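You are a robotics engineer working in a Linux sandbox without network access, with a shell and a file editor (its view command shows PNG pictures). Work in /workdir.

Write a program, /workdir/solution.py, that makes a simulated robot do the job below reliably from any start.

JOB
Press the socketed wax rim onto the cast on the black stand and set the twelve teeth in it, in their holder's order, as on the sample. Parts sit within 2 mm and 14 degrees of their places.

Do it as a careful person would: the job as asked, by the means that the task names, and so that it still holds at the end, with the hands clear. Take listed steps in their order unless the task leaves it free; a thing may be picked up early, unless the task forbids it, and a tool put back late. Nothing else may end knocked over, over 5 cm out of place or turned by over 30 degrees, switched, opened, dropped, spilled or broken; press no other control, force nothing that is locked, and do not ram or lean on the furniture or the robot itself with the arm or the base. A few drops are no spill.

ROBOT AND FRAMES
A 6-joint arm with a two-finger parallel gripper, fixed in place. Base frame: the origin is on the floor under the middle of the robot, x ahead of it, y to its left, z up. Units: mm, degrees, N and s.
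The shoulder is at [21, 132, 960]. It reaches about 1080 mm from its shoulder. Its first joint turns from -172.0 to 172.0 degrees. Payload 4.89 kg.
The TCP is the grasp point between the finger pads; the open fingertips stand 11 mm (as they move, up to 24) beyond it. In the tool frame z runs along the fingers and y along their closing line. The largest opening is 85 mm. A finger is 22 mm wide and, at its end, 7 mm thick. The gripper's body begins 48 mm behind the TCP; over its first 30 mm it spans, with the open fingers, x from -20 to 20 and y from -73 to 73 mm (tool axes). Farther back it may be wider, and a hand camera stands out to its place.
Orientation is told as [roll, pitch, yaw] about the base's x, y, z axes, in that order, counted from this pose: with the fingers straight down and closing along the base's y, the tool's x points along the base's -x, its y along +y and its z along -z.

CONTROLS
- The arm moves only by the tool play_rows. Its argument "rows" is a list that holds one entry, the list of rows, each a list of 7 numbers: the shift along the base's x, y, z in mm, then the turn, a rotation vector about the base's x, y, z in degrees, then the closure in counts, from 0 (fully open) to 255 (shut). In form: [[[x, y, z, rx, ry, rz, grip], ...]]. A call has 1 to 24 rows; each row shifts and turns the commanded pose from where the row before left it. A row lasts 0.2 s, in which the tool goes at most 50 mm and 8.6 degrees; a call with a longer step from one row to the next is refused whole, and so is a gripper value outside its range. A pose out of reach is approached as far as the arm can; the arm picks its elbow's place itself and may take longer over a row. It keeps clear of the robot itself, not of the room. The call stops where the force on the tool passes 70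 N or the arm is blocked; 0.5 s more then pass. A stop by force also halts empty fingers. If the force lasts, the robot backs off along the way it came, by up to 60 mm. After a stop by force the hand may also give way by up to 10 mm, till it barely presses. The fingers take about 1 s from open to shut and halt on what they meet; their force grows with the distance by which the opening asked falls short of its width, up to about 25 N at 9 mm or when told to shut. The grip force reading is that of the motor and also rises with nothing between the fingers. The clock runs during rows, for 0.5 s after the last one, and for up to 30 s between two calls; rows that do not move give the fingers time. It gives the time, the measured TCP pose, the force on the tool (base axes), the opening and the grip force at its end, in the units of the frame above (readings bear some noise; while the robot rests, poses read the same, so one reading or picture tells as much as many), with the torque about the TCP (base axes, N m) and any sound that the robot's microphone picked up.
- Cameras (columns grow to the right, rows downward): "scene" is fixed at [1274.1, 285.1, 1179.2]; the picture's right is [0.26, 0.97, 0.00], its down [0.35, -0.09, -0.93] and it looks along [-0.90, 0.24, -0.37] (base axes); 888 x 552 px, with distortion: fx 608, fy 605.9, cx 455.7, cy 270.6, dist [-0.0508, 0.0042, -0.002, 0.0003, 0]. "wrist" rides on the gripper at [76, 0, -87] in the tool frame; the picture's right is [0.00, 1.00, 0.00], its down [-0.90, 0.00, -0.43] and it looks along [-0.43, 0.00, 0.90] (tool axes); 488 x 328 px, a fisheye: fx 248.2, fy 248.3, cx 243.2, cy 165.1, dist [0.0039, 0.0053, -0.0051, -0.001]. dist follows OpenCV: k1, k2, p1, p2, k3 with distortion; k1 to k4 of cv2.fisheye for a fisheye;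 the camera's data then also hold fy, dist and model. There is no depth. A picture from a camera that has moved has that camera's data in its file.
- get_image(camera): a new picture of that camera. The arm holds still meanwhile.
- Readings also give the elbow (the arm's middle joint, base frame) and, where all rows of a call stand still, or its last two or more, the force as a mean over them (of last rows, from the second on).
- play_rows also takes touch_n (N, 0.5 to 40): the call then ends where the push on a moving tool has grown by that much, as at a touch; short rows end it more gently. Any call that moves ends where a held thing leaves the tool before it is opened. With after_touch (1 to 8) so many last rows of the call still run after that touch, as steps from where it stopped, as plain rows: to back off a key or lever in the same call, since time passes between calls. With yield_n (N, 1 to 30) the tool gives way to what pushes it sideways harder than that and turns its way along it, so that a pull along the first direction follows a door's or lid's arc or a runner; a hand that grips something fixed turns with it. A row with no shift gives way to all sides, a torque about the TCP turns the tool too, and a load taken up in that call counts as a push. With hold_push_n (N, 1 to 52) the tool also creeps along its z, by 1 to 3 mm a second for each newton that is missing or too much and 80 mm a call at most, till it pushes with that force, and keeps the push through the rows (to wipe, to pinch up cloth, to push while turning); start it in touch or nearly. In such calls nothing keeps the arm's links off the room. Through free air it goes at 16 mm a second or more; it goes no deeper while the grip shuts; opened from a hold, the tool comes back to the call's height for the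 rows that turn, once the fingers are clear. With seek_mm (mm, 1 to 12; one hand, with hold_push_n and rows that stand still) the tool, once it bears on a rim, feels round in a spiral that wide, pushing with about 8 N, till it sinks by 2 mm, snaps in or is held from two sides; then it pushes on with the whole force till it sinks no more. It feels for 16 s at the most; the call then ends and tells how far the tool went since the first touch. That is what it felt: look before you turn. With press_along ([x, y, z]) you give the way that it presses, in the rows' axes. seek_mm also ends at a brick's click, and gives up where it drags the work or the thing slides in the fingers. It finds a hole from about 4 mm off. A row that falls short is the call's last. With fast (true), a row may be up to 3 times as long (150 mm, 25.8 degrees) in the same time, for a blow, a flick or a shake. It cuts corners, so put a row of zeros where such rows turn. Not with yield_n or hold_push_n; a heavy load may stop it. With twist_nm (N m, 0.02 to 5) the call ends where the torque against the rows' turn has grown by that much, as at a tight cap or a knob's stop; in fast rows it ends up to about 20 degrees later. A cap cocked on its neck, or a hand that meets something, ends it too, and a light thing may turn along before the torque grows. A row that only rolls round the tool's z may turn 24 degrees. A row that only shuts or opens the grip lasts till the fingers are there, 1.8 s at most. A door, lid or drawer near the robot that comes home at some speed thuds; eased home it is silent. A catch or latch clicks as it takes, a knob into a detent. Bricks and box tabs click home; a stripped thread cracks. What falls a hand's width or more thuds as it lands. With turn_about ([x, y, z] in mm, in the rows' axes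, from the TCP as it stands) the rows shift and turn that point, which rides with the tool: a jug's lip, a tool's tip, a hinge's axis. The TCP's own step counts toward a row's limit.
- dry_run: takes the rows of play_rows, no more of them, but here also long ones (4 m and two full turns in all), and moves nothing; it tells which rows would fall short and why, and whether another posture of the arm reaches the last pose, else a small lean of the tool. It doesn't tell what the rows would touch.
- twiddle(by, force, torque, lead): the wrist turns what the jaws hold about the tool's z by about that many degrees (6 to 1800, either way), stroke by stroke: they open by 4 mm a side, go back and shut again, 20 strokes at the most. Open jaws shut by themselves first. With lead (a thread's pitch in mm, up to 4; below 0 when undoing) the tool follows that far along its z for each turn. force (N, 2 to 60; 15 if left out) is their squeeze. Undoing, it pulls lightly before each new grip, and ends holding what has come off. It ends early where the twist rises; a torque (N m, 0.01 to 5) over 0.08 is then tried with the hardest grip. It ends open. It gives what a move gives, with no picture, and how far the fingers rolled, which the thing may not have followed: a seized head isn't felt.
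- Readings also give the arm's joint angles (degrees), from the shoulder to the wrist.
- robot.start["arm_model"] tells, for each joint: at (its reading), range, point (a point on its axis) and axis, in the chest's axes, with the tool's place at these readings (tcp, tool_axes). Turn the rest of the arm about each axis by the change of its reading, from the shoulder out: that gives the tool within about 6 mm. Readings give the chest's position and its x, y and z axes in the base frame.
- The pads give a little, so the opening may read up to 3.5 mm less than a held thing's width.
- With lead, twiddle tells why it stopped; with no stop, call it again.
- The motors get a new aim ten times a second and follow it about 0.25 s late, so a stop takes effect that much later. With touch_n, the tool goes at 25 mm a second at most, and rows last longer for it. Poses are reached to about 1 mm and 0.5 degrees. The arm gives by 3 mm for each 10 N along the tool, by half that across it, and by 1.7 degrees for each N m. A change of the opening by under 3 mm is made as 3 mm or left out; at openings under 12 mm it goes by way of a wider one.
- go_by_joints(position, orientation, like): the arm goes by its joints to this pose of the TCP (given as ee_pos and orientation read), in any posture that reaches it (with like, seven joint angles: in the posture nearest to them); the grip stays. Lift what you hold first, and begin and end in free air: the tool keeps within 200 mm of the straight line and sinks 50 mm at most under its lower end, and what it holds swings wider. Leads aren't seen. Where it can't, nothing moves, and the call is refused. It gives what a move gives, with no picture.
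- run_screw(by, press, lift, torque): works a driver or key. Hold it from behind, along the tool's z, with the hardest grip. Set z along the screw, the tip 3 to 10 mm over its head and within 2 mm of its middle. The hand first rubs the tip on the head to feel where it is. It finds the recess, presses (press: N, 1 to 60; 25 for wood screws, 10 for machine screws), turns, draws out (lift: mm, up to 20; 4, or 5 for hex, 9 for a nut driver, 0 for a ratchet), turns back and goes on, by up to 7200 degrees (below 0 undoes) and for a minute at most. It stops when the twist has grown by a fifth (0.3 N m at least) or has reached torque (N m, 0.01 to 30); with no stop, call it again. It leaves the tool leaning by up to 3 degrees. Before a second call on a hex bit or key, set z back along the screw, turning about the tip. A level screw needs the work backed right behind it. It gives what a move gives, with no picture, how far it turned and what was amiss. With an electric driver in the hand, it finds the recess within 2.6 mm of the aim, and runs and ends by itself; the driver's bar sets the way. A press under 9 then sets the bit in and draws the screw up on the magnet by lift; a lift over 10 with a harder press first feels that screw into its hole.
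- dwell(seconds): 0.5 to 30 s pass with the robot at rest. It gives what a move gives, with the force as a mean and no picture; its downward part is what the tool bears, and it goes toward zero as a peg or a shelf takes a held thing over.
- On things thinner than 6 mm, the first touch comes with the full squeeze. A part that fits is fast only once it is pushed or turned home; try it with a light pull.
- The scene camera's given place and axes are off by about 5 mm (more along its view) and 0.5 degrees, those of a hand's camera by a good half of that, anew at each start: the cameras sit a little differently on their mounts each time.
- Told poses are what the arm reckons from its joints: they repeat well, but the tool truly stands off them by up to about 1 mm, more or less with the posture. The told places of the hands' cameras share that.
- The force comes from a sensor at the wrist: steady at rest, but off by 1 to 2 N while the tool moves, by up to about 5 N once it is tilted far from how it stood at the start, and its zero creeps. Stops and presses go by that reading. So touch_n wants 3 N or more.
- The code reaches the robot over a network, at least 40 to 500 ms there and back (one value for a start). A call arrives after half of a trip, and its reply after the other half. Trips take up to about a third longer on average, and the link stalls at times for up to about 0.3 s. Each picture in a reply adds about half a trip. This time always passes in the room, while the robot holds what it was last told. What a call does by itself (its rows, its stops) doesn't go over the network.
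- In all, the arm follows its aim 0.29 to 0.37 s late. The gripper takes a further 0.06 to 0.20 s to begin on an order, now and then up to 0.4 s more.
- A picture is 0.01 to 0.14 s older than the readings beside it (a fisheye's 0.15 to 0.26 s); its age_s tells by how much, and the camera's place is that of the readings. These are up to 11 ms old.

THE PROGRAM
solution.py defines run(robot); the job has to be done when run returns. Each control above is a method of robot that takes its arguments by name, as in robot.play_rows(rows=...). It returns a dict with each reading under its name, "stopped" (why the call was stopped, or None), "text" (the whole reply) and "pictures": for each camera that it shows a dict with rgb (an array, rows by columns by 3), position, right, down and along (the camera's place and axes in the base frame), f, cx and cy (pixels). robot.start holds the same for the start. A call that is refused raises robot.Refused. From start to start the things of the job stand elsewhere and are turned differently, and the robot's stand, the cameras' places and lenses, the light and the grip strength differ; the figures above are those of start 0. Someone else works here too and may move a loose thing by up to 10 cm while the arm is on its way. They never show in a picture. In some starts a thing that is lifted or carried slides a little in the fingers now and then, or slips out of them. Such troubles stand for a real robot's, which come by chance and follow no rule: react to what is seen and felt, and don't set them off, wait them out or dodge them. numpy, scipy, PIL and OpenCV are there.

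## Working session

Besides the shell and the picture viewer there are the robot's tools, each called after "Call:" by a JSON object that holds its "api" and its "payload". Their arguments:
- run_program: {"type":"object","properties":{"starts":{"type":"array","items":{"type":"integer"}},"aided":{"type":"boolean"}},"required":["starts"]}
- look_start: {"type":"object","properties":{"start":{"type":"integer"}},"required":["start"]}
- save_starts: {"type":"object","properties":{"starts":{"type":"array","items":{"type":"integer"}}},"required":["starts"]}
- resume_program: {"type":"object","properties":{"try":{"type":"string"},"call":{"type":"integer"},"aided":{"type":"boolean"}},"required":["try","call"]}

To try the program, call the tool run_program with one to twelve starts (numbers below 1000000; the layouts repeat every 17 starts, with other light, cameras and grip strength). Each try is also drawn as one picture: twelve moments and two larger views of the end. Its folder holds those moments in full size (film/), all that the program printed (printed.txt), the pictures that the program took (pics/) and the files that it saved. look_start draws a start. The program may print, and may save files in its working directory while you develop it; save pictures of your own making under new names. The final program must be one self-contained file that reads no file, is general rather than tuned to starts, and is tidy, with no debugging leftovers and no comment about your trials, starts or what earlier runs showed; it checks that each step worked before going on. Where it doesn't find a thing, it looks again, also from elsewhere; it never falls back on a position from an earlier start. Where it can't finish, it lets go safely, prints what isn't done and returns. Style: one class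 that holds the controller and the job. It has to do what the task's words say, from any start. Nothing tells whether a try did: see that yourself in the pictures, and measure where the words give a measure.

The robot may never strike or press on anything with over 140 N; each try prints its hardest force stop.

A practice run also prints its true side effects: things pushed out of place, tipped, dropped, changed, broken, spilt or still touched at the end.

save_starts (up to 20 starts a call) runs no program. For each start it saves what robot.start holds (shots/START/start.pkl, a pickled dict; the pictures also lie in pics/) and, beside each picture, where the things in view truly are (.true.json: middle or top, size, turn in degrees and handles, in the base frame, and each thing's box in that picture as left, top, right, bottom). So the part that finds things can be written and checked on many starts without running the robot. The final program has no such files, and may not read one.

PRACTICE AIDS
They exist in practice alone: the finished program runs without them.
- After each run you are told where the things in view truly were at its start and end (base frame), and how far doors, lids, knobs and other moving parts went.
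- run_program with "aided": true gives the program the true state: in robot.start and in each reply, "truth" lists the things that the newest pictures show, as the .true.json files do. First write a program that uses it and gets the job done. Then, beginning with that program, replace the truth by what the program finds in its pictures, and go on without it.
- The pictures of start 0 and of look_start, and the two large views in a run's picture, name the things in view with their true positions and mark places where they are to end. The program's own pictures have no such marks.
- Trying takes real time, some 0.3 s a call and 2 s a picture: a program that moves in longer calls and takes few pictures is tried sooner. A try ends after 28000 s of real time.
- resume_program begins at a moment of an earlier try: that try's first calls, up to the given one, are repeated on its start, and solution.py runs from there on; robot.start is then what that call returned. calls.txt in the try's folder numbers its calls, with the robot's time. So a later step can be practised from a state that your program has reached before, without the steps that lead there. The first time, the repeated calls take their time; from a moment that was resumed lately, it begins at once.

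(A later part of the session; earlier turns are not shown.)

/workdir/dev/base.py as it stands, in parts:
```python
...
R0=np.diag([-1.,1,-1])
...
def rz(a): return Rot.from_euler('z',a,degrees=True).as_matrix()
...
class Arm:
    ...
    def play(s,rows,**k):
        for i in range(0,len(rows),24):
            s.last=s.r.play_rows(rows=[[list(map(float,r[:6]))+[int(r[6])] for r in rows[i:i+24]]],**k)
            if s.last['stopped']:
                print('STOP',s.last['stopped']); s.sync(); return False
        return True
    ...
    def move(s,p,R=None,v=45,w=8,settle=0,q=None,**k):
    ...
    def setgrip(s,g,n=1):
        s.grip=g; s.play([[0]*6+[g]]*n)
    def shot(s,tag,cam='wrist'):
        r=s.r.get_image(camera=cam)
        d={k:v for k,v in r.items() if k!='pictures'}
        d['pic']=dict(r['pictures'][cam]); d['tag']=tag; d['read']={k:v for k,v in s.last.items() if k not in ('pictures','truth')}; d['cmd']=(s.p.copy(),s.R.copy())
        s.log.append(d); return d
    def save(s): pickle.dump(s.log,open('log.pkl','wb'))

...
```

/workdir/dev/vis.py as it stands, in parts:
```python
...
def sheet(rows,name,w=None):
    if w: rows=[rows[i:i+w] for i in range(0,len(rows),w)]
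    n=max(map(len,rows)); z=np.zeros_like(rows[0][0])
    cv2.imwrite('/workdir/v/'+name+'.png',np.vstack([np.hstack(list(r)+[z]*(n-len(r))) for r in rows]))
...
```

```bash
cd /workdir && cat dev/ba2.py && cat dev/ba3.py && cat dev/e4.py && cat dev/fake.py
```

```text
from vis import *
from scipy.optimize import least_squares
import sys
TH=np.linspace(0,2*np.pi,32,endpoint=False)
def ring(z,a,b,n):
    c,s=np.cos(TH),np.sin(TH);r=(abs(c)**n+abs(s)**n)**(-1/n)
    return np.c_[a*c*r,b*s*r,z+0*c]
# peg a,b,taper ; n ; cusp ; lean x, lean y, shift x, shift y ; z0,z1 ; a.. b..
FR=np.array([0,.15,.35,.55,.72,.88,1])
INIT={'large cheek tooth':[3.5,3,0,3,1.2,0,0,0,0,4,11.5,4,4.7,5.1,5.1,4.9,4.5,4,4.3,5,5.5,5.4,5,4.4,3.8],
'small cheek tooth':[1.8,2.8,0,3,1.5,0,0,0,0,4,12.3,2.6,3,3.4,3.5,3.3,2.9,2.4,3.7,4.2,4.5,4.4,4.1,3.6,3.1],
'pointed tooth':[1.9,2.3,0,3,0,0,0,0,0,4,16,2.8,3.3,3.7,3.8,3.3,2,.6,3.3,3.9,3.9,3.4,2.6,1.6,.5],
'narrow front tooth':[1.7,1.4,0,3,0,0,0,0,0,4,14,2.3,2.7,3,3.2,3.3,3.3,3,2.4,2.8,2.6,2.2,1.7,1.1,.5],
'wide front tooth':[2.5,1.7,0,3,0,0,0,0,0,4,16,3,3.6,4,4.2,4.3,4.3,4,2.7,3.1,3,2.5,1.9,1.2,.5]}
def shape(k,s):
    peg=np.vstack([ring(0,s[0],s[1],7),ring(s[9]+.3,s[0]+s[2],s[1]+s[2],7)])
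    R=[ring(s[9]+(s[10]-s[9])*f,a,b,s[3])+[s[5]*f+s[7],s[6]*f+s[8],0] for f,a,b in zip(FR,s[11:18],s[18:25])]
    u=ring(0,1,1,s[3])
    parts=[peg,np.vstack(R)]
    if k.startswith('large'):
        w=abs(np.sin(2*TH))**2;top=R[-1]+np.c_[0*w,0*w,s[4]*w]
        parts+=[np.vstack([top[m],R[-2][m],[[0,0,s[10]-1]]]) for m in [np.arange(8*i,8*i+9)%32 for i in range(4)]]
    if k.startswith('small'):
        w=u[:,1]**2;top=R[-1]+np.c_[0*w,0*w,s[4]*w]
        parts+=[np.vstack([top[m],R[-2][m]]) for m in [np.arange(16*i,16*i+17)%32 for i in range(2)]]
    return parts
V=[];OB={};HE={}
for s in (12,1):
    HE[s]=np.zeros(6)
    for d in pickle.load(open(f'../runs/007_start{s}/log.pkl','rb'))[1:]:
        t=d['tag'][0];key=(s,tuple(t['centre']))
        OB.setdefault(key,np.array([*t['centre'][:2],t['foot_top_z'][0],t['yaw']]))
        V.append(dict(s=s,key=key,k=t['name'],f=ivory(d['pic']['rgb']),cam=camR(d['pic']),dv=np.zeros(3),pic=d['pic']))
OB0={k:v.copy() for k,v in OB.items()};SH={k:np.array(v,float) for k,v in INIT.items()}
def pr(v,P):
    o=OB[v['key']];he=HE[v['s']];p,R=v['cam']
    return pix((P@rz(o[3]).T+o[:3]-p-v['dv']-R@he[:3])@R@rv(he[3:]))
for it in range(22):
    blocks=[(h,np.zeros(6),np.array([3,3,3,.3,.3,.3])) for h in HE.values()]+[(OB[k],OB0[k],np.array([1,1,1,.5])) for k in OB]
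    sg=np.ones(25)*(1 if it>3 else 1e-4); sg[5:9]=.5 if (it>8 and len(sys.argv)>1) else 1e-4
    blocks+=[(SH[k],np.array(INIT[k]),sg) for k in SH]+[(v['dv'],np.zeros(3),np.ones(3)*.04) for v in V]
    at={};n=0
    for b in blocks: at[id(b[0])]=n;n+=len(b[0])
    A=np.zeros((n,n));g=np.zeros(n);rs=[]
    for v in V:
        parts=shape(v['k'],SH[v['k']]);i,j,t,nn,u=outline([pr(v,p) for p in parts])
        if it<2:
            sh=np.stack(np.meshgrid(np.arange(-22,23),np.arange(-22,23)),-1).reshape(-1,1,2)
            f=lambda k:cv2.remap(v['f'],(u+sh+k*nn).astype(np.float32),None,1)
            u=u+sh[np.argmax(np.clip(f(-2.5)-f(2.5),-40,40).sum(1))]
        q,w=search(v['f'],u,nn,3 if it<8 else 2,-1);w=np.clip(w/25,0,1)*(w>5)
        def res(P=None):
            P=np.vstack(shape(v['k'],SH[v['k']])) if P is None else P
            return ((pr(v,P[i]*(1-t[:,None])+P[j]*t[:,None])-q)*nn).sum(1)
        P=np.vstack(parts);r=res(P);J=[];ix=[]
        for b in (HE[v['s']],OB[v['key']],v['dv'],SH[v['k']]):
            for m in range(len(b)):
                b[m]+=1e-3;J.append((res(None if len(b)>6 else P)-r)/1e-3);b[m]-=1e-3;ix.append(at[id(b)]+m)
        J=np.array(J);ww=w/(1+(r/(.5 if it>5 else 2))**2)/.3**2
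        A[np.ix_(ix,ix)]+=(J*ww)@J.T;g[ix]+=J@(ww*r);rs.append(r[w>.5]);v['u'],v['q']=u,q
    for b,b0,sg in blocks:
        k=at[id(b)]+np.arange(len(b));A[k,k]+=1/sg**2;g[k]+=(b-b0)/sg**2
    dx=-np.linalg.solve(A+np.eye(n)*20,g)
    for b,_,_ in blocks: b+=dx[at[id(b)]:at[id(b)]+len(b)]
    print(it,np.sqrt(np.mean(np.concatenate(rs)**2)).round(3),end='; ')
print(HE)
for k in OB: print(k,(OB[k]-OB0[k]).round(2))
for k in SH: s=SH[k].round(2);print(k,s[:5],s[5:9],s[9:11],s[11:18],s[18:])
pickle.dump(SH,open('sh.pkl','wb'))
ims=[]
for v in V:
    c=v['u'].mean(0).round().astype(int)-45
    im=cv2.resize(cv2.getRectSubPix(v['pic']['rgb'][:,:,::-1].copy(),(91,91),tuple(map(float,c+45))),None,fx=3,fy=3,interpolation=cv2.INTER_CUBIC)
    for u in v['u']: im[tuple(np.clip(np.round((u-c)*3+1).astype(int)[::-1],0,272))]=(0,0,255)
    ims.append(im)
sheet(ims[::2],'a',7)
from vis import *
from scipy.optimize import least_squares
L=pickle.load(open('../runs/004_start10/log.pkl','rb'))
he=np.array([4.14,-1.91,3.03,.07,.19,-.11])
def pr(d,X,dv=np.zeros(3)):
    p,R=d['cam']; return pix((X-p-dv-R@he[:3])@R@rv(he[3:6]))
V=[d for d in L if d['tag']=='cast']
for d in V:
    d['cam']=camR(d['pic']);x=balance(d['pic']['rgb']);d['f']=[x[...,1]-x[...,0],x[...,0]]
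# rim arch fit
S=np.array([[23.45,140.49,79.93],[21.41,131.41,74.27],[19.06,124.19,69.05],[15.68,116.92,60.89],[11.22,110.46,48.17],[4.68,105.35,24.59]])
r=least_squares(lambda p:(np.hypot(S[:,0]/p[0],(S[:,1]-p[2])/p[1])-1)*25,[25,55,160]);print('ellipse',r.x,r.fun)
a,b,c=r.x;print(np.degrees(np.arctan2(S[:,0]/a**2,-(S[:,1]-c)/b**2)))
TH=np.linspace(0,2*np.pi,64,endpoint=False)
def shape(s):
    P=np.r_[s[4:12],0,s[12]].reshape(5,2);P=np.vstack([P,P[:4]*[-1,1]])
    cast=np.vstack([np.c_[P,np.full(9,s[13])],np.c_[P*s[15],np.full(9,s[14])]])
    t=np.linspace(-1.37,1.37,25);cl=np.c_[a*np.sin(t),s[18]+b-b*np.cos(t)];n=np.c_[np.sin(t)/a,-np.cos(t)/b];n/=np.linalg.norm(n,axis=1)[:,None]
    ridge=np.array([np.c_[cl+n*s[19]*np.cos(w),np.full(25,s[13]+s[20]*np.sin(w))] for w in np.linspace(0,np.pi,9)])
    plate=np.vstack([np.c_[s[16]*np.cos(TH),s[16]*np.sin(TH),np.full(64,z)] for z in (s[14],s[14]-s[17])])
    W=lambda p:p@rz(s[3]).T+[s[0],s[1],780]
    return [W(cast)]+[W(ridge[:,i:i+3].reshape(-1,3)) for i in range(0,24,2)],[W(plate),W(cast),W(ridge.reshape(-1,3))]
s=np.array([562,481,0,-40,26,29,34,21,34,3,20,-25,-31,49,38,1,44,3,-22,7,8.]);s0=s.copy()
for it in range(8):
    M=[]
    for d in V:
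        for k,parts in enumerate(shape(s)):
            i,j,t,n,u=outline([pr(d,p) for p in parts],4)
            q,w=search(d['f'][k],u,n,7 if it<3 else 2,-1);w=np.clip(w/15,0,1)*(w>4)*((i<128)|(k==0))
            M.append((d,k,i,j,t[:,None],n,q,w,u))
    def res(x):
        P=[np.vstack(p) for p in shape(x)]
        return np.concatenate([((pr(d,P[k][i]*(1-t)+P[k][j]*t)-q)*n).sum(1)*w for d,k,i,j,t,n,q,w,u in M]+[(x-s0)*.1])
    r=least_squares(res,s,loss='cauchy',f_scale=2 if it<3 else .5,max_nfev=8);s=r.x
    print(np.sqrt(np.mean(r.fun**2)).round(3),s.round(2))
ims=[]
for d in V[:9]:
    im=cv2.resize(d['pic']['rgb'][:,:,::-1],None,fx=3,fy=3,interpolation=cv2.INTER_CUBIC)
    for m in M:
        if m[0] is d:
            for u in m[-1]: cv2.circle(im,tuple(np.round(u*3+1).astype(int)),1,(0,0,255),-1)
    ims.append(im[60:720,400:1060])
sheet(ims[:9],'a',3)
# nominal mount
A=[];B=[];Rs=[]
for n,f in enumerate(['004_start10','007_start12','007_start1']):
    for d in pickle.load(open(f'../runs/{f}/log.pkl','rb'))[8:]:
        R=Rot.from_euler('xyz',d['read']['orientation'],degrees=True).as_matrix()@R0
        A.append(np.c_[R,np.kron(np.eye(3)[n],np.eye(3))]);B.append(d['pic']['position']-d['read']['ee_pos']);Rs.append(R.T@camR(d['pic'])[1])
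A=np.vstack(A);B=np.concatenate(B);x=np.linalg.lstsq(A,B)[0];print(x.round(2),(A@x-B).std());m=Rot.from_matrix(Rs).mean();print(m.as_matrix().round(5),(Rot.from_matrix(Rs)*m.inv()).as_rotvec(degrees=True).std(0))
def run(robot):
    a=Arm(robot)
    a.move([440,700,900],rz(20)@R0)
    a.move([440,700,825],rz(20)@R0,settle=3);a.shot([0]*6)
    for d in [[.2,0,0,0,0,0]]*14+[[-.2,0,0,0,0,0]]*14+[[0,.2,0,0,0,0]]*10+[[0,0,-.2,0,0,0]]*12+[[0,0,0,0,.15,0]]*10+[[0,0,0,0,0,.2]]*8:
        a.play([d+[0]]);a.shot(d)
    for d in [[.2,0,0,0,0,0]]*12:
        a.play([d+[0]],touch_n=10);a.shot(d)
    for d in [[0,0,0,-.3,0,0]]*8:
        a.play([d+[0]],turn_about=[0,0,-30]);a.shot(d)
    a.move([440,700,900],rz(20)@R0)
    for g in (190,200,205,210,215,220,225,230,235,230,225,220,215,210,255):
        a.setgrip(g);print(g,a.last['grip_width'],a.last['finger_force']);a.shot('grip')
    a.save()
import pickle,json,sys,runpy,numpy as np
s=int(sys.argv[1])
class F:
    start=pickle.load(open(f'/workdir/shots/{s}/start.pkl','rb'))
    start['truth']=json.load(open(f'/workdir/shots/{s}/pics/000_scene.true.json'))['things']
    def play_rows(s,**k): return s.start
    def get_image(s,**k): return s.start
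runpy.run_path('/workdir/solution.py')['run'](F())
```

```bash
cd /workdir && ls runs/003_start0 runs/003_start0/pics; cat shots/0/pics/000_scene.true.json | head -c 3500
```

```text
runs/003_start0:
calls.txt
film
film.png
log.pkl
pics
printed.txt
solution.py

runs/003_start0/pics:
000_scene.json
000_scene.png
000_wrist.json
000_wrist.png
002_wrist.json
002_wrist.png
007_wrist.json
007_wrist.png
011_wrist.json
011_wrist.png
018_wrist.json
018_wrist.png
024_wrist.json
024_wrist.png
029_wrist.json
029_wrist.png
035_wrist.json
035_wrist.png
{"time_s": 0.0, "things": [{"name": "cast stand", "centre": [643.0, 477.0, 809.0], "size": [88.0, 88.0, 57.0], "yaw": -180.0, "tilt": 0, "foot_top_z": [780.0, 837.0], "box": [431, 326, 503, 391]}, {"name": "large cheek tooth", "centre": [670.0, 571.0, 795.0], "size": [10.0, 11.0, 13.0], "yaw": 156.0, "tilt": 0, "foot_top_z": [788.0, 801.0], "box": [542, 357, 551, 370]}, {"name": "small cheek tooth", "centre": [519.0, 483.0, 787.0], "size": [7.0, 9.0, 14.0], "yaw": -21.0, "tilt": 0, "foot_top_z": [780.0, 794.0], "box": [444, 321, 450, 329]}, {"name": "small cheek tooth", "centre": [840.0, 414.0, 787.0], "size": [7.0, 9.0, 14.0], "yaw": -148.0, "tilt": 0, "foot_top_z": [780.0, 794.0], "box": [458, 474, 468, 489]}, {"name": "pointed tooth", "centre": [847.0, 454.0, 788.0], "size": [8.0, 8.0, 16.0], "yaw": -178.0, "tilt": 0, "foot_top_z": [780.0, 796.0], "box": [500, 471, 510, 486]}, {"name": "narrow front tooth", "centre": [717.0, 536.0, 795.0], "size": [7.0, 6.0, 14.0], "yaw": -163.0, "tilt": 0, "foot_top_z": [788.0, 802.0], "box": [531, 381, 537, 393]}, {"name": "wide front tooth", "centre": [627.0, 668.0, 783.0], "size": [9.0, 6.0, 16.0], "yaw": 137.0, "tilt": 96, "foot_top_z": [779.0, 788.0], "box": [593, 343, 605, 350]}, {"name": "wide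 front tooth", "centre": [593.0, 651.0, 783.0], "size": [9.0, 6.0, 16.0], "yaw": 97.0, "tilt": 96, "foot_top_z": [779.0, 788.0], "box": [571, 332, 581, 340]}, {"name": "narrow front tooth", "centre": [835.0, 383.0, 787.0], "size": [7.0, 6.0, 14.0], "yaw": 121.0, "tilt": 0, "foot_top_z": [780.0, 794.0], "box": [426, 477, 433, 491]}, {"name": "pointed tooth", "centre": [506.0, 508.0, 788.0], "size": [8.0, 8.0, 16.0], "yaw": 2.0, "tilt": 0, "foot_top_z": [780.0, 796.0], "box": [458, 314, 463, 324]}, {"name": "small cheek tooth", "centre": [699.0, 416.0, 787.0], "size": [7.0, 9.0, 14.0], "yaw": 128.0, "tilt": 0, "foot_top_z": [780.0, 794.0], "box": [425, 394, 433, 404]}, {"name": "small cheek tooth", "centre": [752.0, 491.0, 795.0], "size": [7.0, 9.0, 14.0], "yaw": 172.0, "tilt": 0, "foot_top_z": [788.0, 802.0], "box": [503, 404, 512, 417]}, {"name": "large cheek tooth", "centre": [844.0, 494.0, 787.0], "size": [10.0, 11.0, 13.0], "yaw": -87.0, "tilt": 0, "foot_top_z": [780.0, 793.0], "box": [537, 461, 549, 477]}, {"name": "socketed wax rim", "centre": [543.0, 550.0, 788.0], "size": [65.0, 59.0, 16.0], "yaw": -37.0, "tilt": 0, "foot_top_z": [780.0, 796.0], "box": [476, 315, 521, 343]}, {"name": "sample denture", "centre": [746.0, 364.0, 803.0], "size": [84.0, 98.0, 47.0], "yaw": -49.0, "tilt": 0, "foot_top_z": [780.0, 827.0], "box": [331, 392, 453, 476]}]}
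```

View /workdir/start0/pics/000_wrist.png

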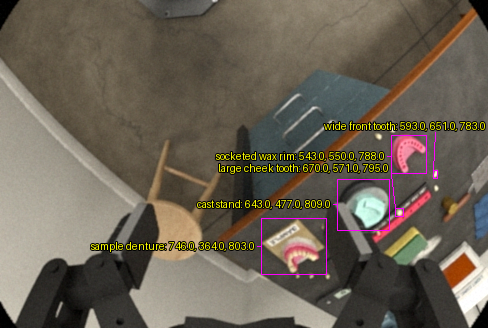

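```bash
cd /workdir/dev && python -c "
from vis import *
L=pickle.load(open('../runs/003_start0/log.pkl','rb'))
ims=[cv2.resize(d['pic']['rgb'][:,:,::-1],None,fx=1.6,fy=1.6,interpolation=cv2.INTER_CUBIC) for d in L]
L=pickle.load(open('../runs/004_start10/log.pkl','rb'))
V=[d for d in L if d['tag']=='rim']
ims=ims[:7]+[cv2.resize(V[5]['pic']['rgb'][:,:,::-1],None,fx=1.6,fy=1.6,interpolation=cv2.INTER_CUBIC)]
sheet(ims,'a',2)"
```

```text
(no output)
```

View /workdir/v/a.png

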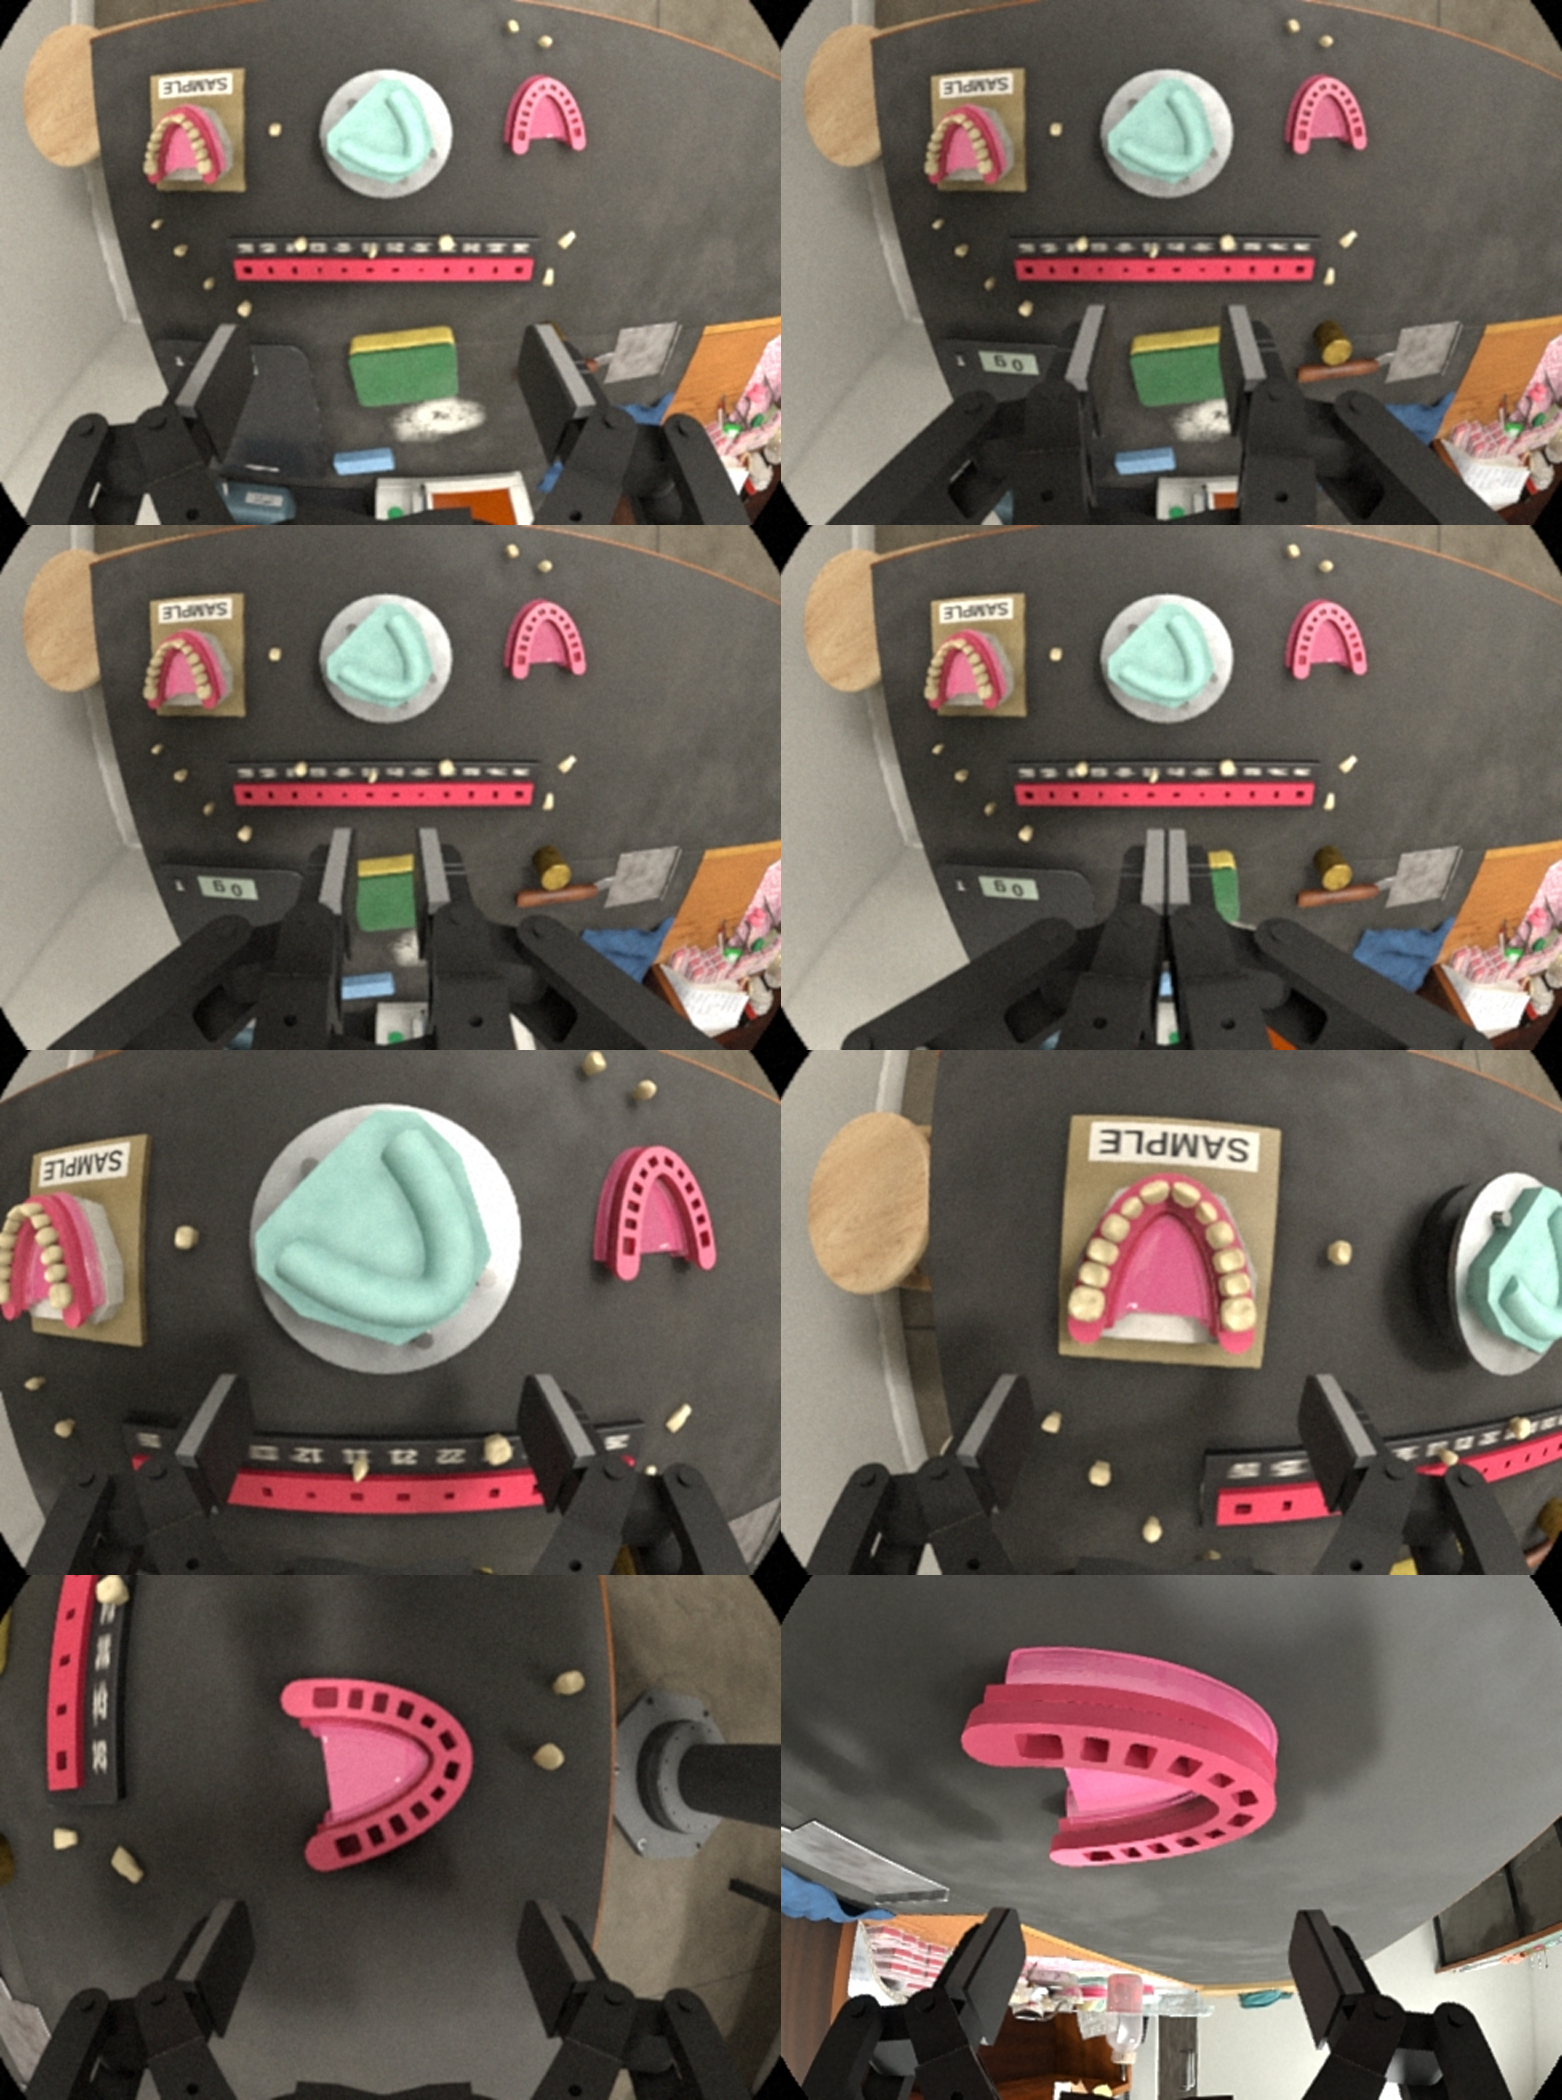

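```bash
cd /workdir && cat > dev/e5.py <<'EOF'
def show(a,t=''):
    l=a.last;print(t,l['clock'],l['ee_pos'],l['orientation'],'F',l['ft_force'],'M',l['moment'],'w',l['grip_width'],l['finger_force'],l['stopped'])
    x=[s for s in l['text'].split('\n') if not s.startswith(('clock','ee_pos','orientation','ft_force','moment','grip_width','finger_force','joint','elbow','chest'))]
    if x: print('   ',x)
def truth(a,names):
    for t in a.shot('x')['truth']:
        if any(n in t['name'] for n in names): print('   T',t['name'],t['centre'],t['yaw'],t['tilt'],t['foot_top_z'])
def run(robot):
    a=Arm(robot)
    R=rz(45)@R0
    a.move([520,680,900],R)
    for g in (255,205,30):
        a.setgrip(g);a.move([520,680,812],R,settle=2);show(a)
        a.move([520,680,785],R,v=1,touch_n=3);show(a,'touch')
        a.last=robot.dwell(seconds=.5);show(a,'dwell')
        a.play([[0,0,-1,0,0,0,g]]+[[0]*6+[g]]*2);show(a,'-1')
        a.play([[0,0,-1,0,0,0,g]]+[[0]*6+[g]]*2);show(a,'-1')
        a.move([520,680,830],R)
    a.setgrip(0)
    c=np.array([543,550,0])+rz(-37)@[0,2.5+12,0]
    R=rz(53)@R0
    a.move(c+[0,0,860],R);a.shot('pre')
    a.move(c+[0,0,790+18],R,v=5,touch_n=4);show(a,'down')
    a.setgrip(255);show(a,'grip');a.shot('grip')
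    a.move(c+[0,0,900],R,v=20);show(a,'up');truth(a,['rim'])
    a.save()
EOF
cat dev/base.py dev/e5.py > solution.py
```

```text
(no output)
```

Call:
{"api": "run_program", "payload": {"starts": [0], "aided": true}}

```text
start 0: the program ran to its end; ended at 59 s after 30 calls; force stops 0; side effects: su rim broken; su rim is still touched; picture: runs/009_start0/film.png
truly, at the start (base frame, mm): cast stand middle [643.0, 477.0, 809.0], turned -180.0 degrees; large cheek tooth middle [670.0, 571.0, 795.0], turned 156.0 degrees; small cheek tooth middle [519.0, 483.0, 787.0], turned -21.0 degrees; small cheek tooth middle [840.0, 414.0, 787.0], turned -148.0 degrees; pointed tooth middle [847.0, 454.0, 788.0], turned -178.0 degrees; narrow front tooth middle [717.0, 536.0, 795.0], turned -163.0 degrees; wide front tooth middle [627.0, 668.0, 783.0], turned 137.0 degrees; wide front tooth middle [593.0, 651.0, 783.0], turned 97.0 degrees; narrow front tooth middle [835.0, 383.0, 787.0], turned 121.0 degrees; pointed tooth middle [506.0, 508.0, 788.0], turned 2.0 degrees; small cheek tooth middle [699.0, 416.0, 787.0], turned 128.0 degrees; small cheek tooth middle [752.0, 491.0, 795.0], turned 172.0 degrees; large cheek tooth middle [844.0, 494.0, 787.0], turned -87.0 degrees; socketed wax rim middle [543.0, 550.0, 788.0], turned -37.0 degrees; sample denture middle [746.0, 364.0, 803.0], turned -49.0 degrees
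truly, at the end (base frame, mm): cast stand middle [643.0, 477.0, 809.0], turned -180.0 degrees; large cheek tooth middle [670.0, 571.0, 795.0], turned 156.0 degrees; small cheek tooth middle [519.0, 483.0, 787.0], turned -21.0 degrees; small cheek tooth middle [840.0, 414.0, 787.0], turned -148.0 degrees; pointed tooth middle [847.0, 454.0, 788.0], turned -178.0 degrees; narrow front tooth middle [717.0, 536.0, 795.0], turned -163.0 degrees; wide front tooth middle [627.0, 668.0, 783.0], turned 137.0 degrees; wide front tooth middle [593.0, 651.0, 783.0], turned 97.0 degrees; narrow front tooth middle [835.0, 383.0, 787.0], turned 121.0 degrees; pointed tooth middle [506.0, 508.0, 788.0], turned 2.0 degrees; small cheek tooth middle [699.0, 416.0, 787.0], turned 128.0 degrees; small cheek tooth middle [752.0, 491.0, 795.0], turned 172.0 degrees; large cheek tooth middle [844.0, 494.0, 787.0], turned -87.0 degrees; socketed wax rim middle [542.0, 550.0, 878.0], turned -37.0 degrees; tooth holder middle [721.0, 552.0, 786.0], turned -45.0 degrees; tall snuffing thimble middle [665.0, 721.0, 797.0], turned -45.0 degrees
 on the row's line, as far along as the tool got
touch 24.1 [519.8, 680.3, 804.4] [0.0, 0.0, 44.8] F [-0.2, -0.1, 0.8] M [0.0, -0.03, 0.0] w 16.8 0.0 stopped in row 11: the force on the tool changed by as much as was asked; the commanded pose now lies on the row's line, as far along as the tool got
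    ["stopped in row 11: the force on the tool changed by as much as was asked; the commanded pose now lies on the row's line, as far along as the tool got"]
dwell 25.4 [519.9, 680.4, 804.5] [0.1, 0.0, 44.8] F [-0.2, -0.1, 0.4] M [0.0, -0.02, 0.0] w 16.8 0.1 None
    ['mean force: [-0.17, -0.18, 0.43]']
-1 27.1 [519.9, 680.4, 804.4] [0.0, 0.0, 44.8] F [-0.2, -0.1, 3.0] M [0.0, -0.03, 0.0] w 16.8 0.1 None
    ['mean force: [-0.36, -0.23, 2.58]']
-1 28.7 [519.8, 680.4, 804.4] [0.0, 0.0, 44.8] F [-0.7, -0.6, 4.7] M [-0.03, -0.02, -0.01] w 16.8 0.0 None
    ['mean force: [-0.69, -0.56, 4.68]']
 33.8 [519.5, 680.2, 811.8] [0.1, 0.0, 44.8] F [-0.2, -0.3, 0.2] M [0.02, -0.02, -0.01] w 74.8 0.0 None
    ['mean force: [0.06, -0.24, -0.1]']
STOP stopped in row 20: the force on the tool changed by as much as was asked; the commanded pose now lies on the row's line, as far along as the tool got
touch 38.7 [519.2, 680.0, 794.9] [0.0, 0.0, 44.8] F [0.2, 0.0, 0.7] M [-0.04, -0.01, -0.01] w 74.8 0.5 stopped in row 20: the force on the tool changed by as much as was asked; the commanded pose now lies on the row's line, as far along as the tool got
    ["stopped in row 20: the force on the tool changed by as much as was asked; the commanded pose now lies on the row's line, as far along as the tool got"]
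dwell 40.1 [519.2, 680.0, 795.0] [0.0, 0.0, 44.8] F [-0.2, -0.1, 0.5] M [-0.02, -0.06, -0.01] w 74.8 0.2 None
    ['mean force: [-0.04, -0.24, 0.53]']
-1 41.8 [519.2, 680.0, 794.9] [0.0, 0.0, 44.8] F [-0.4, 0.1, 2.8] M [-0.04, -0.07, 0.01] w 74.8 0.4 None
    ['mean force: [-0.45, -0.11, 2.33]']
-1 43.4 [519.2, 680.0, 794.8] [0.0, 0.0, 44.8] F [-0.5, -0.6, 4.8] M [-0.03, -0.03, -0.02] w 75.1 0.6 None
    ['mean force: [-0.58, -0.56, 4.64]']
down 53.4 [551.9, 561.4, 808.3] [-0.1, 0.2, 53.0] F [-0.2, 0.2, 0.1] M [-0.03, -0.03, -0.02] w 85.2 0.1 None
grip 55.9 [552.0, 561.6, 809.3] [-0.4, 0.1, 53.0] F [-0.7, 0.3, 2.9] M [-0.03, -0.08, -0.02] w 55.9 21.5 None
    ['mean force: [-0.21, 0.26, 1.34]', 'heard: crack']
up 58.5 [551.5, 561.6, 898.6] [0.1, 0.3, 53.0] F [-0.3, 0.0, -0.5] M [0.0, -0.04, -0.01] w 55.9 20.6 None
   T socketed wax rim [542.0, 550.0, 878.0] -37.0 1 [869.0, 886.0]
```

```bash
cd /workdir && head -12 runs/009_start0/printed.txt; cd dev; python -c "
from vis import *
L=pickle.load(open('../runs/009_start0/log.pkl','rb'))
ims=[cv2.resize(d['pic']['rgb'][:,:,::-1],None,fx=1.8,fy=1.8,interpolation=cv2.INTER_CUBIC) for d in L]
sheet(ims,'a',2)"
```

```text
 9.0 [519.9, 679.7, 811.8] [-0.1, 0.0, 44.7] F [-0.3, 0.0, 0.3] M [-0.01, -0.04, 0.0] w 0.0 20.3 None
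    ['mean force: [0.07, 0.07, -0.31]']
STOP stopped in row 10: the force on the tool changed by as much as was asked; the commanded pose now lies on the row's line, as far along as the tool got
touch 11.8 [520.2, 680.5, 804.1] [-0.1, 0.0, 44.7] F [0.0, -0.3, 0.7] M [0.02, -0.02, 0.02] w 0.0 19.7 stopped in row 10: the force on the tool changed by as much as was asked; the commanded pose now lies on the row's line, as far along as the tool got
    ["stopped in row 10: the force on the tool changed by as much as was asked; the commanded pose now lies on the row's line, as far along as the tool got"]
dwell 13.2 [520.2, 680.5, 804.1] [-0.1, 0.0, 44.7] F [-0.1, 0.2, 0.3] M [-0.04, -0.01, 0.02] w 0.0 20.2 None
    ['mean force: [-0.13, -0.28, 0.28]']
-1 14.8 [520.2, 680.5, 804.1] [-0.1, 0.0, 44.7] F [-0.3, -0.3, 2.6] M [0.01, -0.03, 0.0] w 0.0 20.1 None
    ['mean force: [-0.37, -0.52, 2.44]']
-1 16.5 [520.2, 680.5, 804.1] [-0.1, 0.0, 44.7] F [-0.8, -0.7, 4.5] M [0.0, -0.04, 0.02] w 0.0 20.0 None
    ['mean force: [-0.65, -0.8, 4.54]']
 20.9 [519.8, 680.4, 812.0] [0.4, 0.2, 45.2] F [-0.3, -0.5, 0.1] M [0.06, -0.05, 0.01] w 16.8 0.1 None
```

View /workdir/v/a.png

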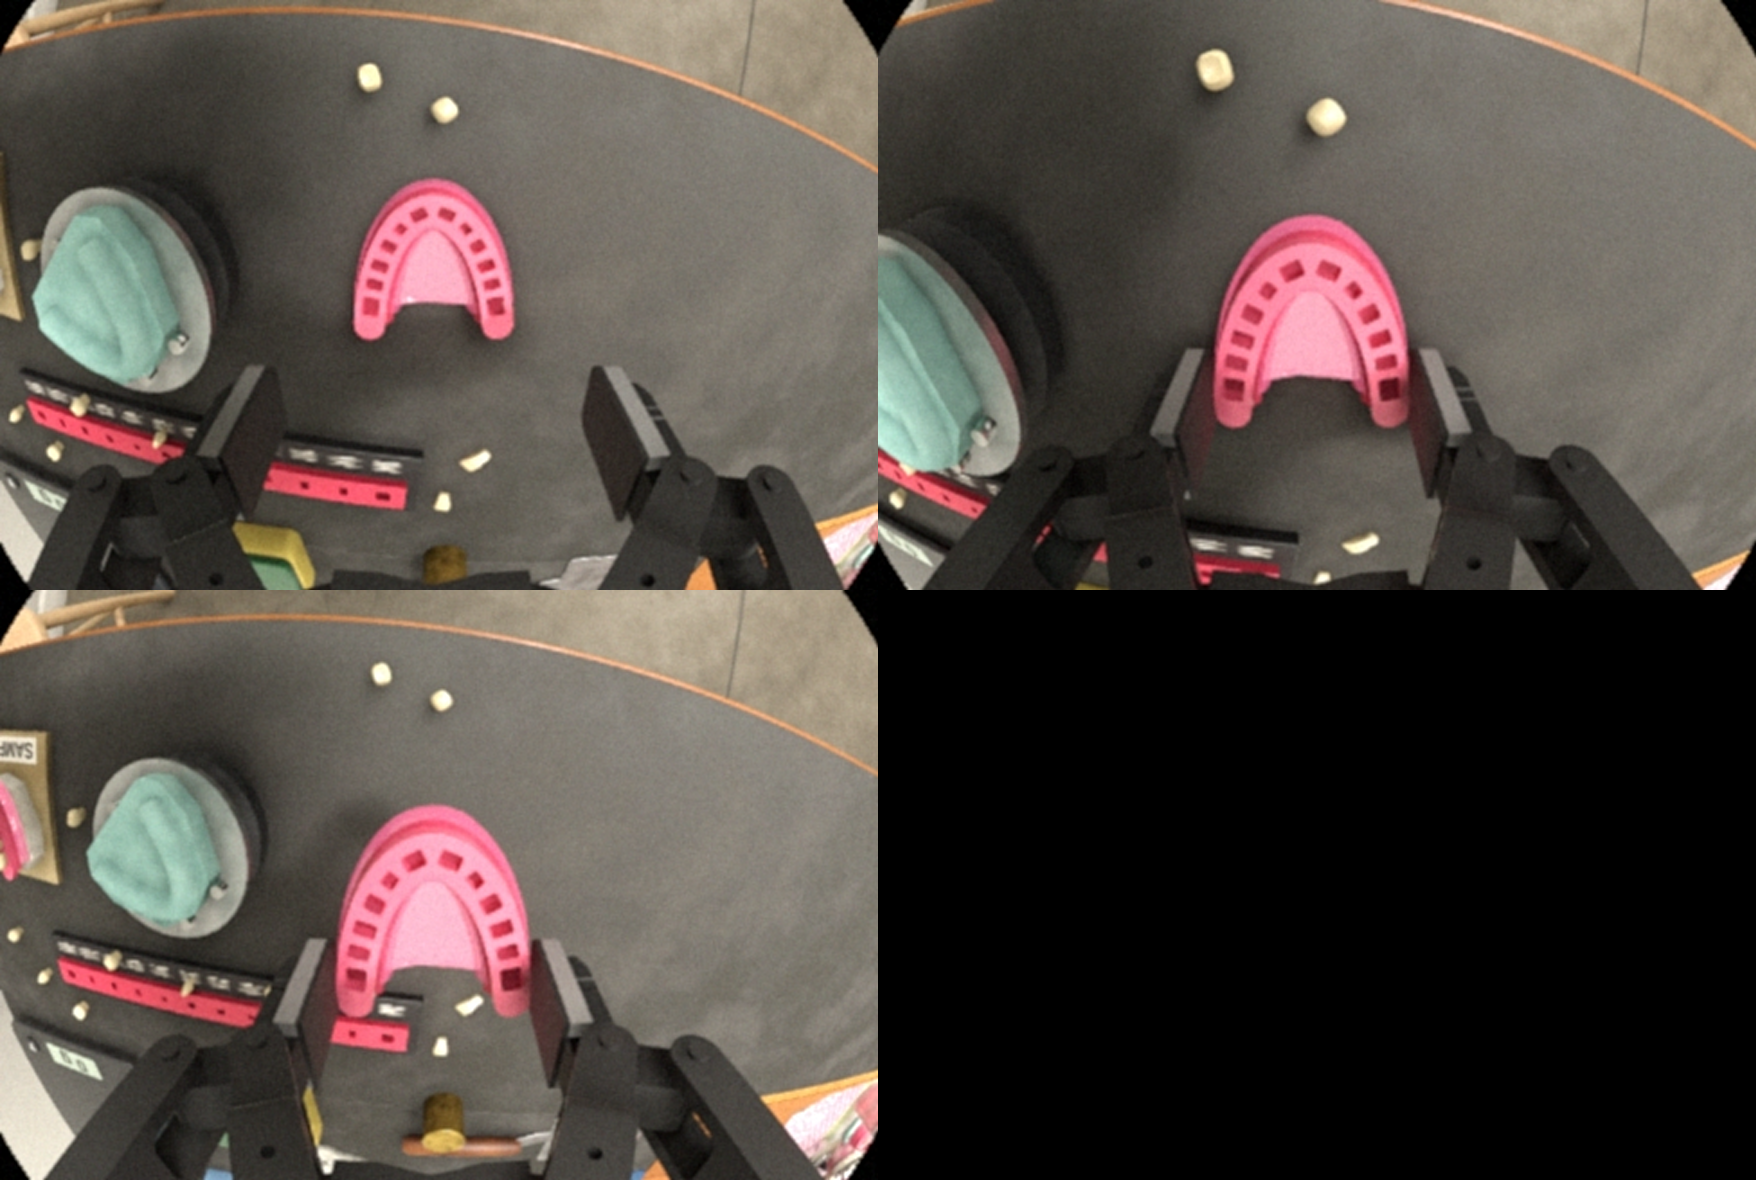

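```bash
cd /workdir && cat > dev/util.py <<'EOF'
def show(a,t=''):
    l=a.last
    x=[s[:150] for s in l['text'].split('\n') if not s.startswith(('clock','ee_pos','orientation','ft_force','moment','grip_width','finger_force','joint','elbow','chest','mean force'))]
    x=[s[:18] if 'as much as was asked' in s else s for s in x]
    print(t,l['ee_pos'],l['orientation'],'F',l.get('mean force',l['ft_force']),'M',l['moment'],'w',l['grip_width'],l['finger_force'],x or '')
def truth(a,names):
    out=[]
    for t in a.shot('x')['truth']:
        if any(n in t['name'] for n in names): print('   T',t['name'],t['centre'],t['yaw'],t['tilt'],t['foot_top_z']);out.append(t)
    return out
EOF
cat > dev/e5.py <<'EOF'
def run(robot):
    a=Arm(robot)
    c=np.array([543,550,0])+rz(-37)@[0,2.5+12,0]
    R=rz(53)@R0
    a.move(c+[0,0,860],R);a.setgrip(45)
    a.move(c+[0,0,790+18],R,v=5,touch_n=4);show(a,'down')
    for g in (62,66,70,72,74,76,78):
        a.setgrip(g);show(a,'grip %d'%g)
        a.setgrip(45)
    a.move(c+[0,0,860],R);a.setgrip(190)
    c=np.array([543,550,0])+rz(-37)@[23.2,2.5+10,0]
    R=rz(-37+78)@R0
    a.move(c+[0,0,830],R)
    a.move(c+[0,0,791+24.3],R,v=2,touch_n=4);show(a,'down');a.shot(0)
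    for g in (216,219,222,225,228,232,240,255):
        a.setgrip(g);show(a,'grip %d'%g)
        if g==255:a.shot(0)
        a.setgrip(190)
    a.move(c+[0,0,900],R,v=20);truth(a,['rim'])
    a.save()
EOF
cat dev/base.py dev/util.py dev/e5.py > solution.py
```

```text
(no output)
```

Call:
{"api": "run_program", "payload": {"starts": [0], "aided": true}}

```text
start 0: the program ran to its end; ended at 66 s after 41 calls; force stops 0; side effects: none; picture: runs/010_start0/film.png
truly, at the start (base frame, mm): cast stand middle [643.0, 477.0, 809.0], turned -180.0 degrees; large cheek tooth middle [670.0, 571.0, 795.0], turned 156.0 degrees; small cheek tooth middle [519.0, 483.0, 787.0], turned -21.0 degrees; small cheek tooth middle [840.0, 414.0, 787.0], turned -148.0 degrees; pointed tooth middle [847.0, 454.0, 788.0], turned -178.0 degrees; narrow front tooth middle [717.0, 536.0, 795.0], turned -163.0 degrees; wide front tooth middle [627.0, 668.0, 783.0], turned 137.0 degrees; wide front tooth middle [593.0, 651.0, 783.0], turned 97.0 degrees; narrow front tooth middle [835.0, 383.0, 787.0], turned 121.0 degrees; pointed tooth middle [506.0, 508.0, 788.0], turned 2.0 degrees; small cheek tooth middle [699.0, 416.0, 787.0], turned 128.0 degrees; small cheek tooth middle [752.0, 491.0, 795.0], turned 172.0 degrees; large cheek tooth middle [844.0, 494.0, 787.0], turned -87.0 degrees; socketed wax rim middle [543.0, 550.0, 788.0], turned -37.0 degrees; sample denture middle [746.0, 364.0, 803.0], turned -49.0 degrees
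truly, at the end (base frame, mm): cast stand middle [643.0, 477.0, 809.0], turned -180.0 degrees; large cheek tooth middle [670.0, 571.0, 795.0], turned 156.0 degrees; small cheek tooth middle [519.0, 483.0, 787.0], turned -21.0 degrees; small cheek tooth middle [840.0, 414.0, 787.0], turned -148.0 degrees; pointed tooth middle [847.0, 454.0, 788.0], turned -178.0 degrees; narrow front tooth middle [717.0, 536.0, 795.0], turned -163.0 degrees; wide front tooth middle [627.0, 668.0, 783.0], turned 137.0 degrees; wide front tooth middle [593.0, 651.0, 783.0], turned 97.0 degrees; narrow front tooth middle [835.0, 383.0, 787.0], turned 121.0 degrees; pointed tooth middle [506.0, 508.0, 788.0], turned 2.0 degrees; small cheek tooth middle [699.0, 416.0, 787.0], turned 128.0 degrees; small cheek tooth middle [752.0, 491.0, 795.0], turned 172.0 degrees; large cheek tooth middle [844.0, 494.0, 787.0], turned -87.0 degrees; socketed wax rim middle [543.0, 549.0, 788.0], turned -36.0 degrees; tooth holder middle [721.0, 552.0, 786.0], turned -45.0 degrees; tall snuffing thimble middle [665.0, 721.0, 797.0], turned -45.0 degrees
down [551.3, 561.2, 808.0] [-0.2, -0.1, 53.2] F [0.1, -0.3, -0.2] M [0.04, 0.01, -0.02] w 70.3 0.0 
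grip 62 [551.3, 561.2, 807.9] [-0.2, -0.1, 53.2] F [0.04, -0.31, 0.0] M [0.05, 0.01, -0.01] w 64.3 0.2 
grip 66 [551.3, 561.2, 808.0] [-0.2, -0.1, 53.2] F [0.01, -0.33, -0.02] M [0.02, -0.01, -0.01] w 63.1 0.0 
grip 70 [551.3, 561.2, 807.9] [-0.2, -0.1, 53.2] F [0.02, -0.32, 0.0] M [0.02, 0.01, -0.01] w 62.4 0.0 
grip 72 [551.3, 561.2, 808.0] [-0.2, -0.1, 53.2] F [0.08, -0.29, 0.06] M [0.02, 0.03, -0.02] w 61.2 0.0 
grip 74 [551.3, 561.2, 808.0] [-0.2, -0.1, 53.2] F [0.1, -0.23, 0.06] M [0.0, 0.02, -0.01] w 61.2 1.4 
grip 76 [551.3, 561.2, 808.0] [-0.2, -0.1, 53.2] F [0.12, -0.19, 0.12] M [0.01, 0.0, -0.02] w 60.8 1.9 
grip 78 [551.3, 561.2, 808.0] [-0.2, -0.1, 53.2] F [0.1, -0.21, 0.08] M [0.03, 0.02, -0.02] w 60.8 2.2 
down [569.7, 545.9, 815.2] [-0.1, -0.1, 41.3] F [0.0, -0.4, 0.3] M [0.04, 0.01, -0.01] w 21.6 0.0 
grip 216 [569.7, 545.9, 815.4] [-0.1, -0.1, 41.3] F [0.15, -0.37, 0.37] M [0.03, 0.01, 0.0] w 12.4 0.0 
grip 219 [569.7, 545.9, 815.4] [-0.1, -0.1, 41.3] F [0.17, -0.41, 0.39] M [0.05, 0.02, 0.0] w 12.4 1.0 
grip 222 [569.7, 545.9, 815.4] [-0.1, -0.1, 41.3] F [0.18, -0.41, 0.42] M [0.06, 0.04, 0.0] w 12.4 2.4 
grip 225 [569.7, 545.9, 815.4] [-0.1, -0.1, 41.3] F [0.16, -0.43, 0.41] M [0.03, 0.05, 0.0] w 12.0 4.5 
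grip 228 [569.7, 545.9, 815.4] [-0.1, -0.1, 41.3] F [0.16, -0.44, 0.42] M [0.03, 0.06, 0.0] w 12.0 9.7 
grip 232 [569.7, 545.9, 815.4] [-0.1, -0.1, 41.3] F [0.15, -0.43, 0.43] M [0.06, 0.02, 0.0] w 12.0 10.9 
grip 240 [569.7, 545.9, 815.4] [-0.1, -0.1, 41.3] F [0.17, -0.43, 0.42] M [0.03, 0.05, -0.01] w 12.0 15.2 
grip 255 [569.7, 545.9, 815.4] [-0.1, -0.1, 41.3] F [0.18, -0.45, 0.39] M [0.05, 0.04, 0.0] w 12.0 24.9 
   T socketed wax rim [543.0, 549.0, 788.0] -36.0 0 [780.0, 796.0]
```

```bash
cd /workdir && cat > dev/e5.py <<'EOF'
def run(robot):
    a=Arm(robot)
    c=np.array([543,550,0])+rz(-37)@[23.2,2.5+10,0]
    R=rz(-37+78)@R0
    a.grip=190
    a.move(c+[0,0,830],R)
    a.move(c+[0,0,791+24.3],R,v=2,touch_n=4);show(a,'down')
    a.setgrip(232);show(a,'grip')
    a.move(c+[0,0,900],R,v=20);truth(a,['rim'])
    c=np.array([643,477,0])+rz(180)@[23.2,10,0]
    R=rz(180+78)@R0
    a.move(c+[0,0,900],R);truth(a,['rim'])
    a.move(c+[0,0,876],R);truth(a,['rim'])
    a.move(c+[0,0,856],R,v=1,touch_n=3);show(a,'touch');truth(a,['rim'])
    for f in (3,6):
        a.play([[0]*6+[a.grip]]*8,hold_push_n=f,yield_n=1);show(a,'push %d'%f);truth(a,['rim'])
    a.setgrip(190);a.move(c+[0,0,890],R);truth(a,['rim'])
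    c=np.array([643,477,0])+rz(180)@[0,0,0];R=rz(90)@R0
    a.grip=150;a.move(c+[0,0,890],R);truth(a,['rim'])
    a.move(c+[0,0,856],R,v=2,touch_n=3);show(a,'touch')
    for f in (5,10,15,20,25,30,35,40,46,52):
        a.play([[0]*6+[a.grip]]*8,hold_push_n=f);show(a,'push %d'%f)
    a.move(c+[0,0,890],R);truth(a,['rim'])
    a.save()
EOF
cat dev/base.py dev/util.py dev/e5.py > solution.py
```

```text
(no output)
```

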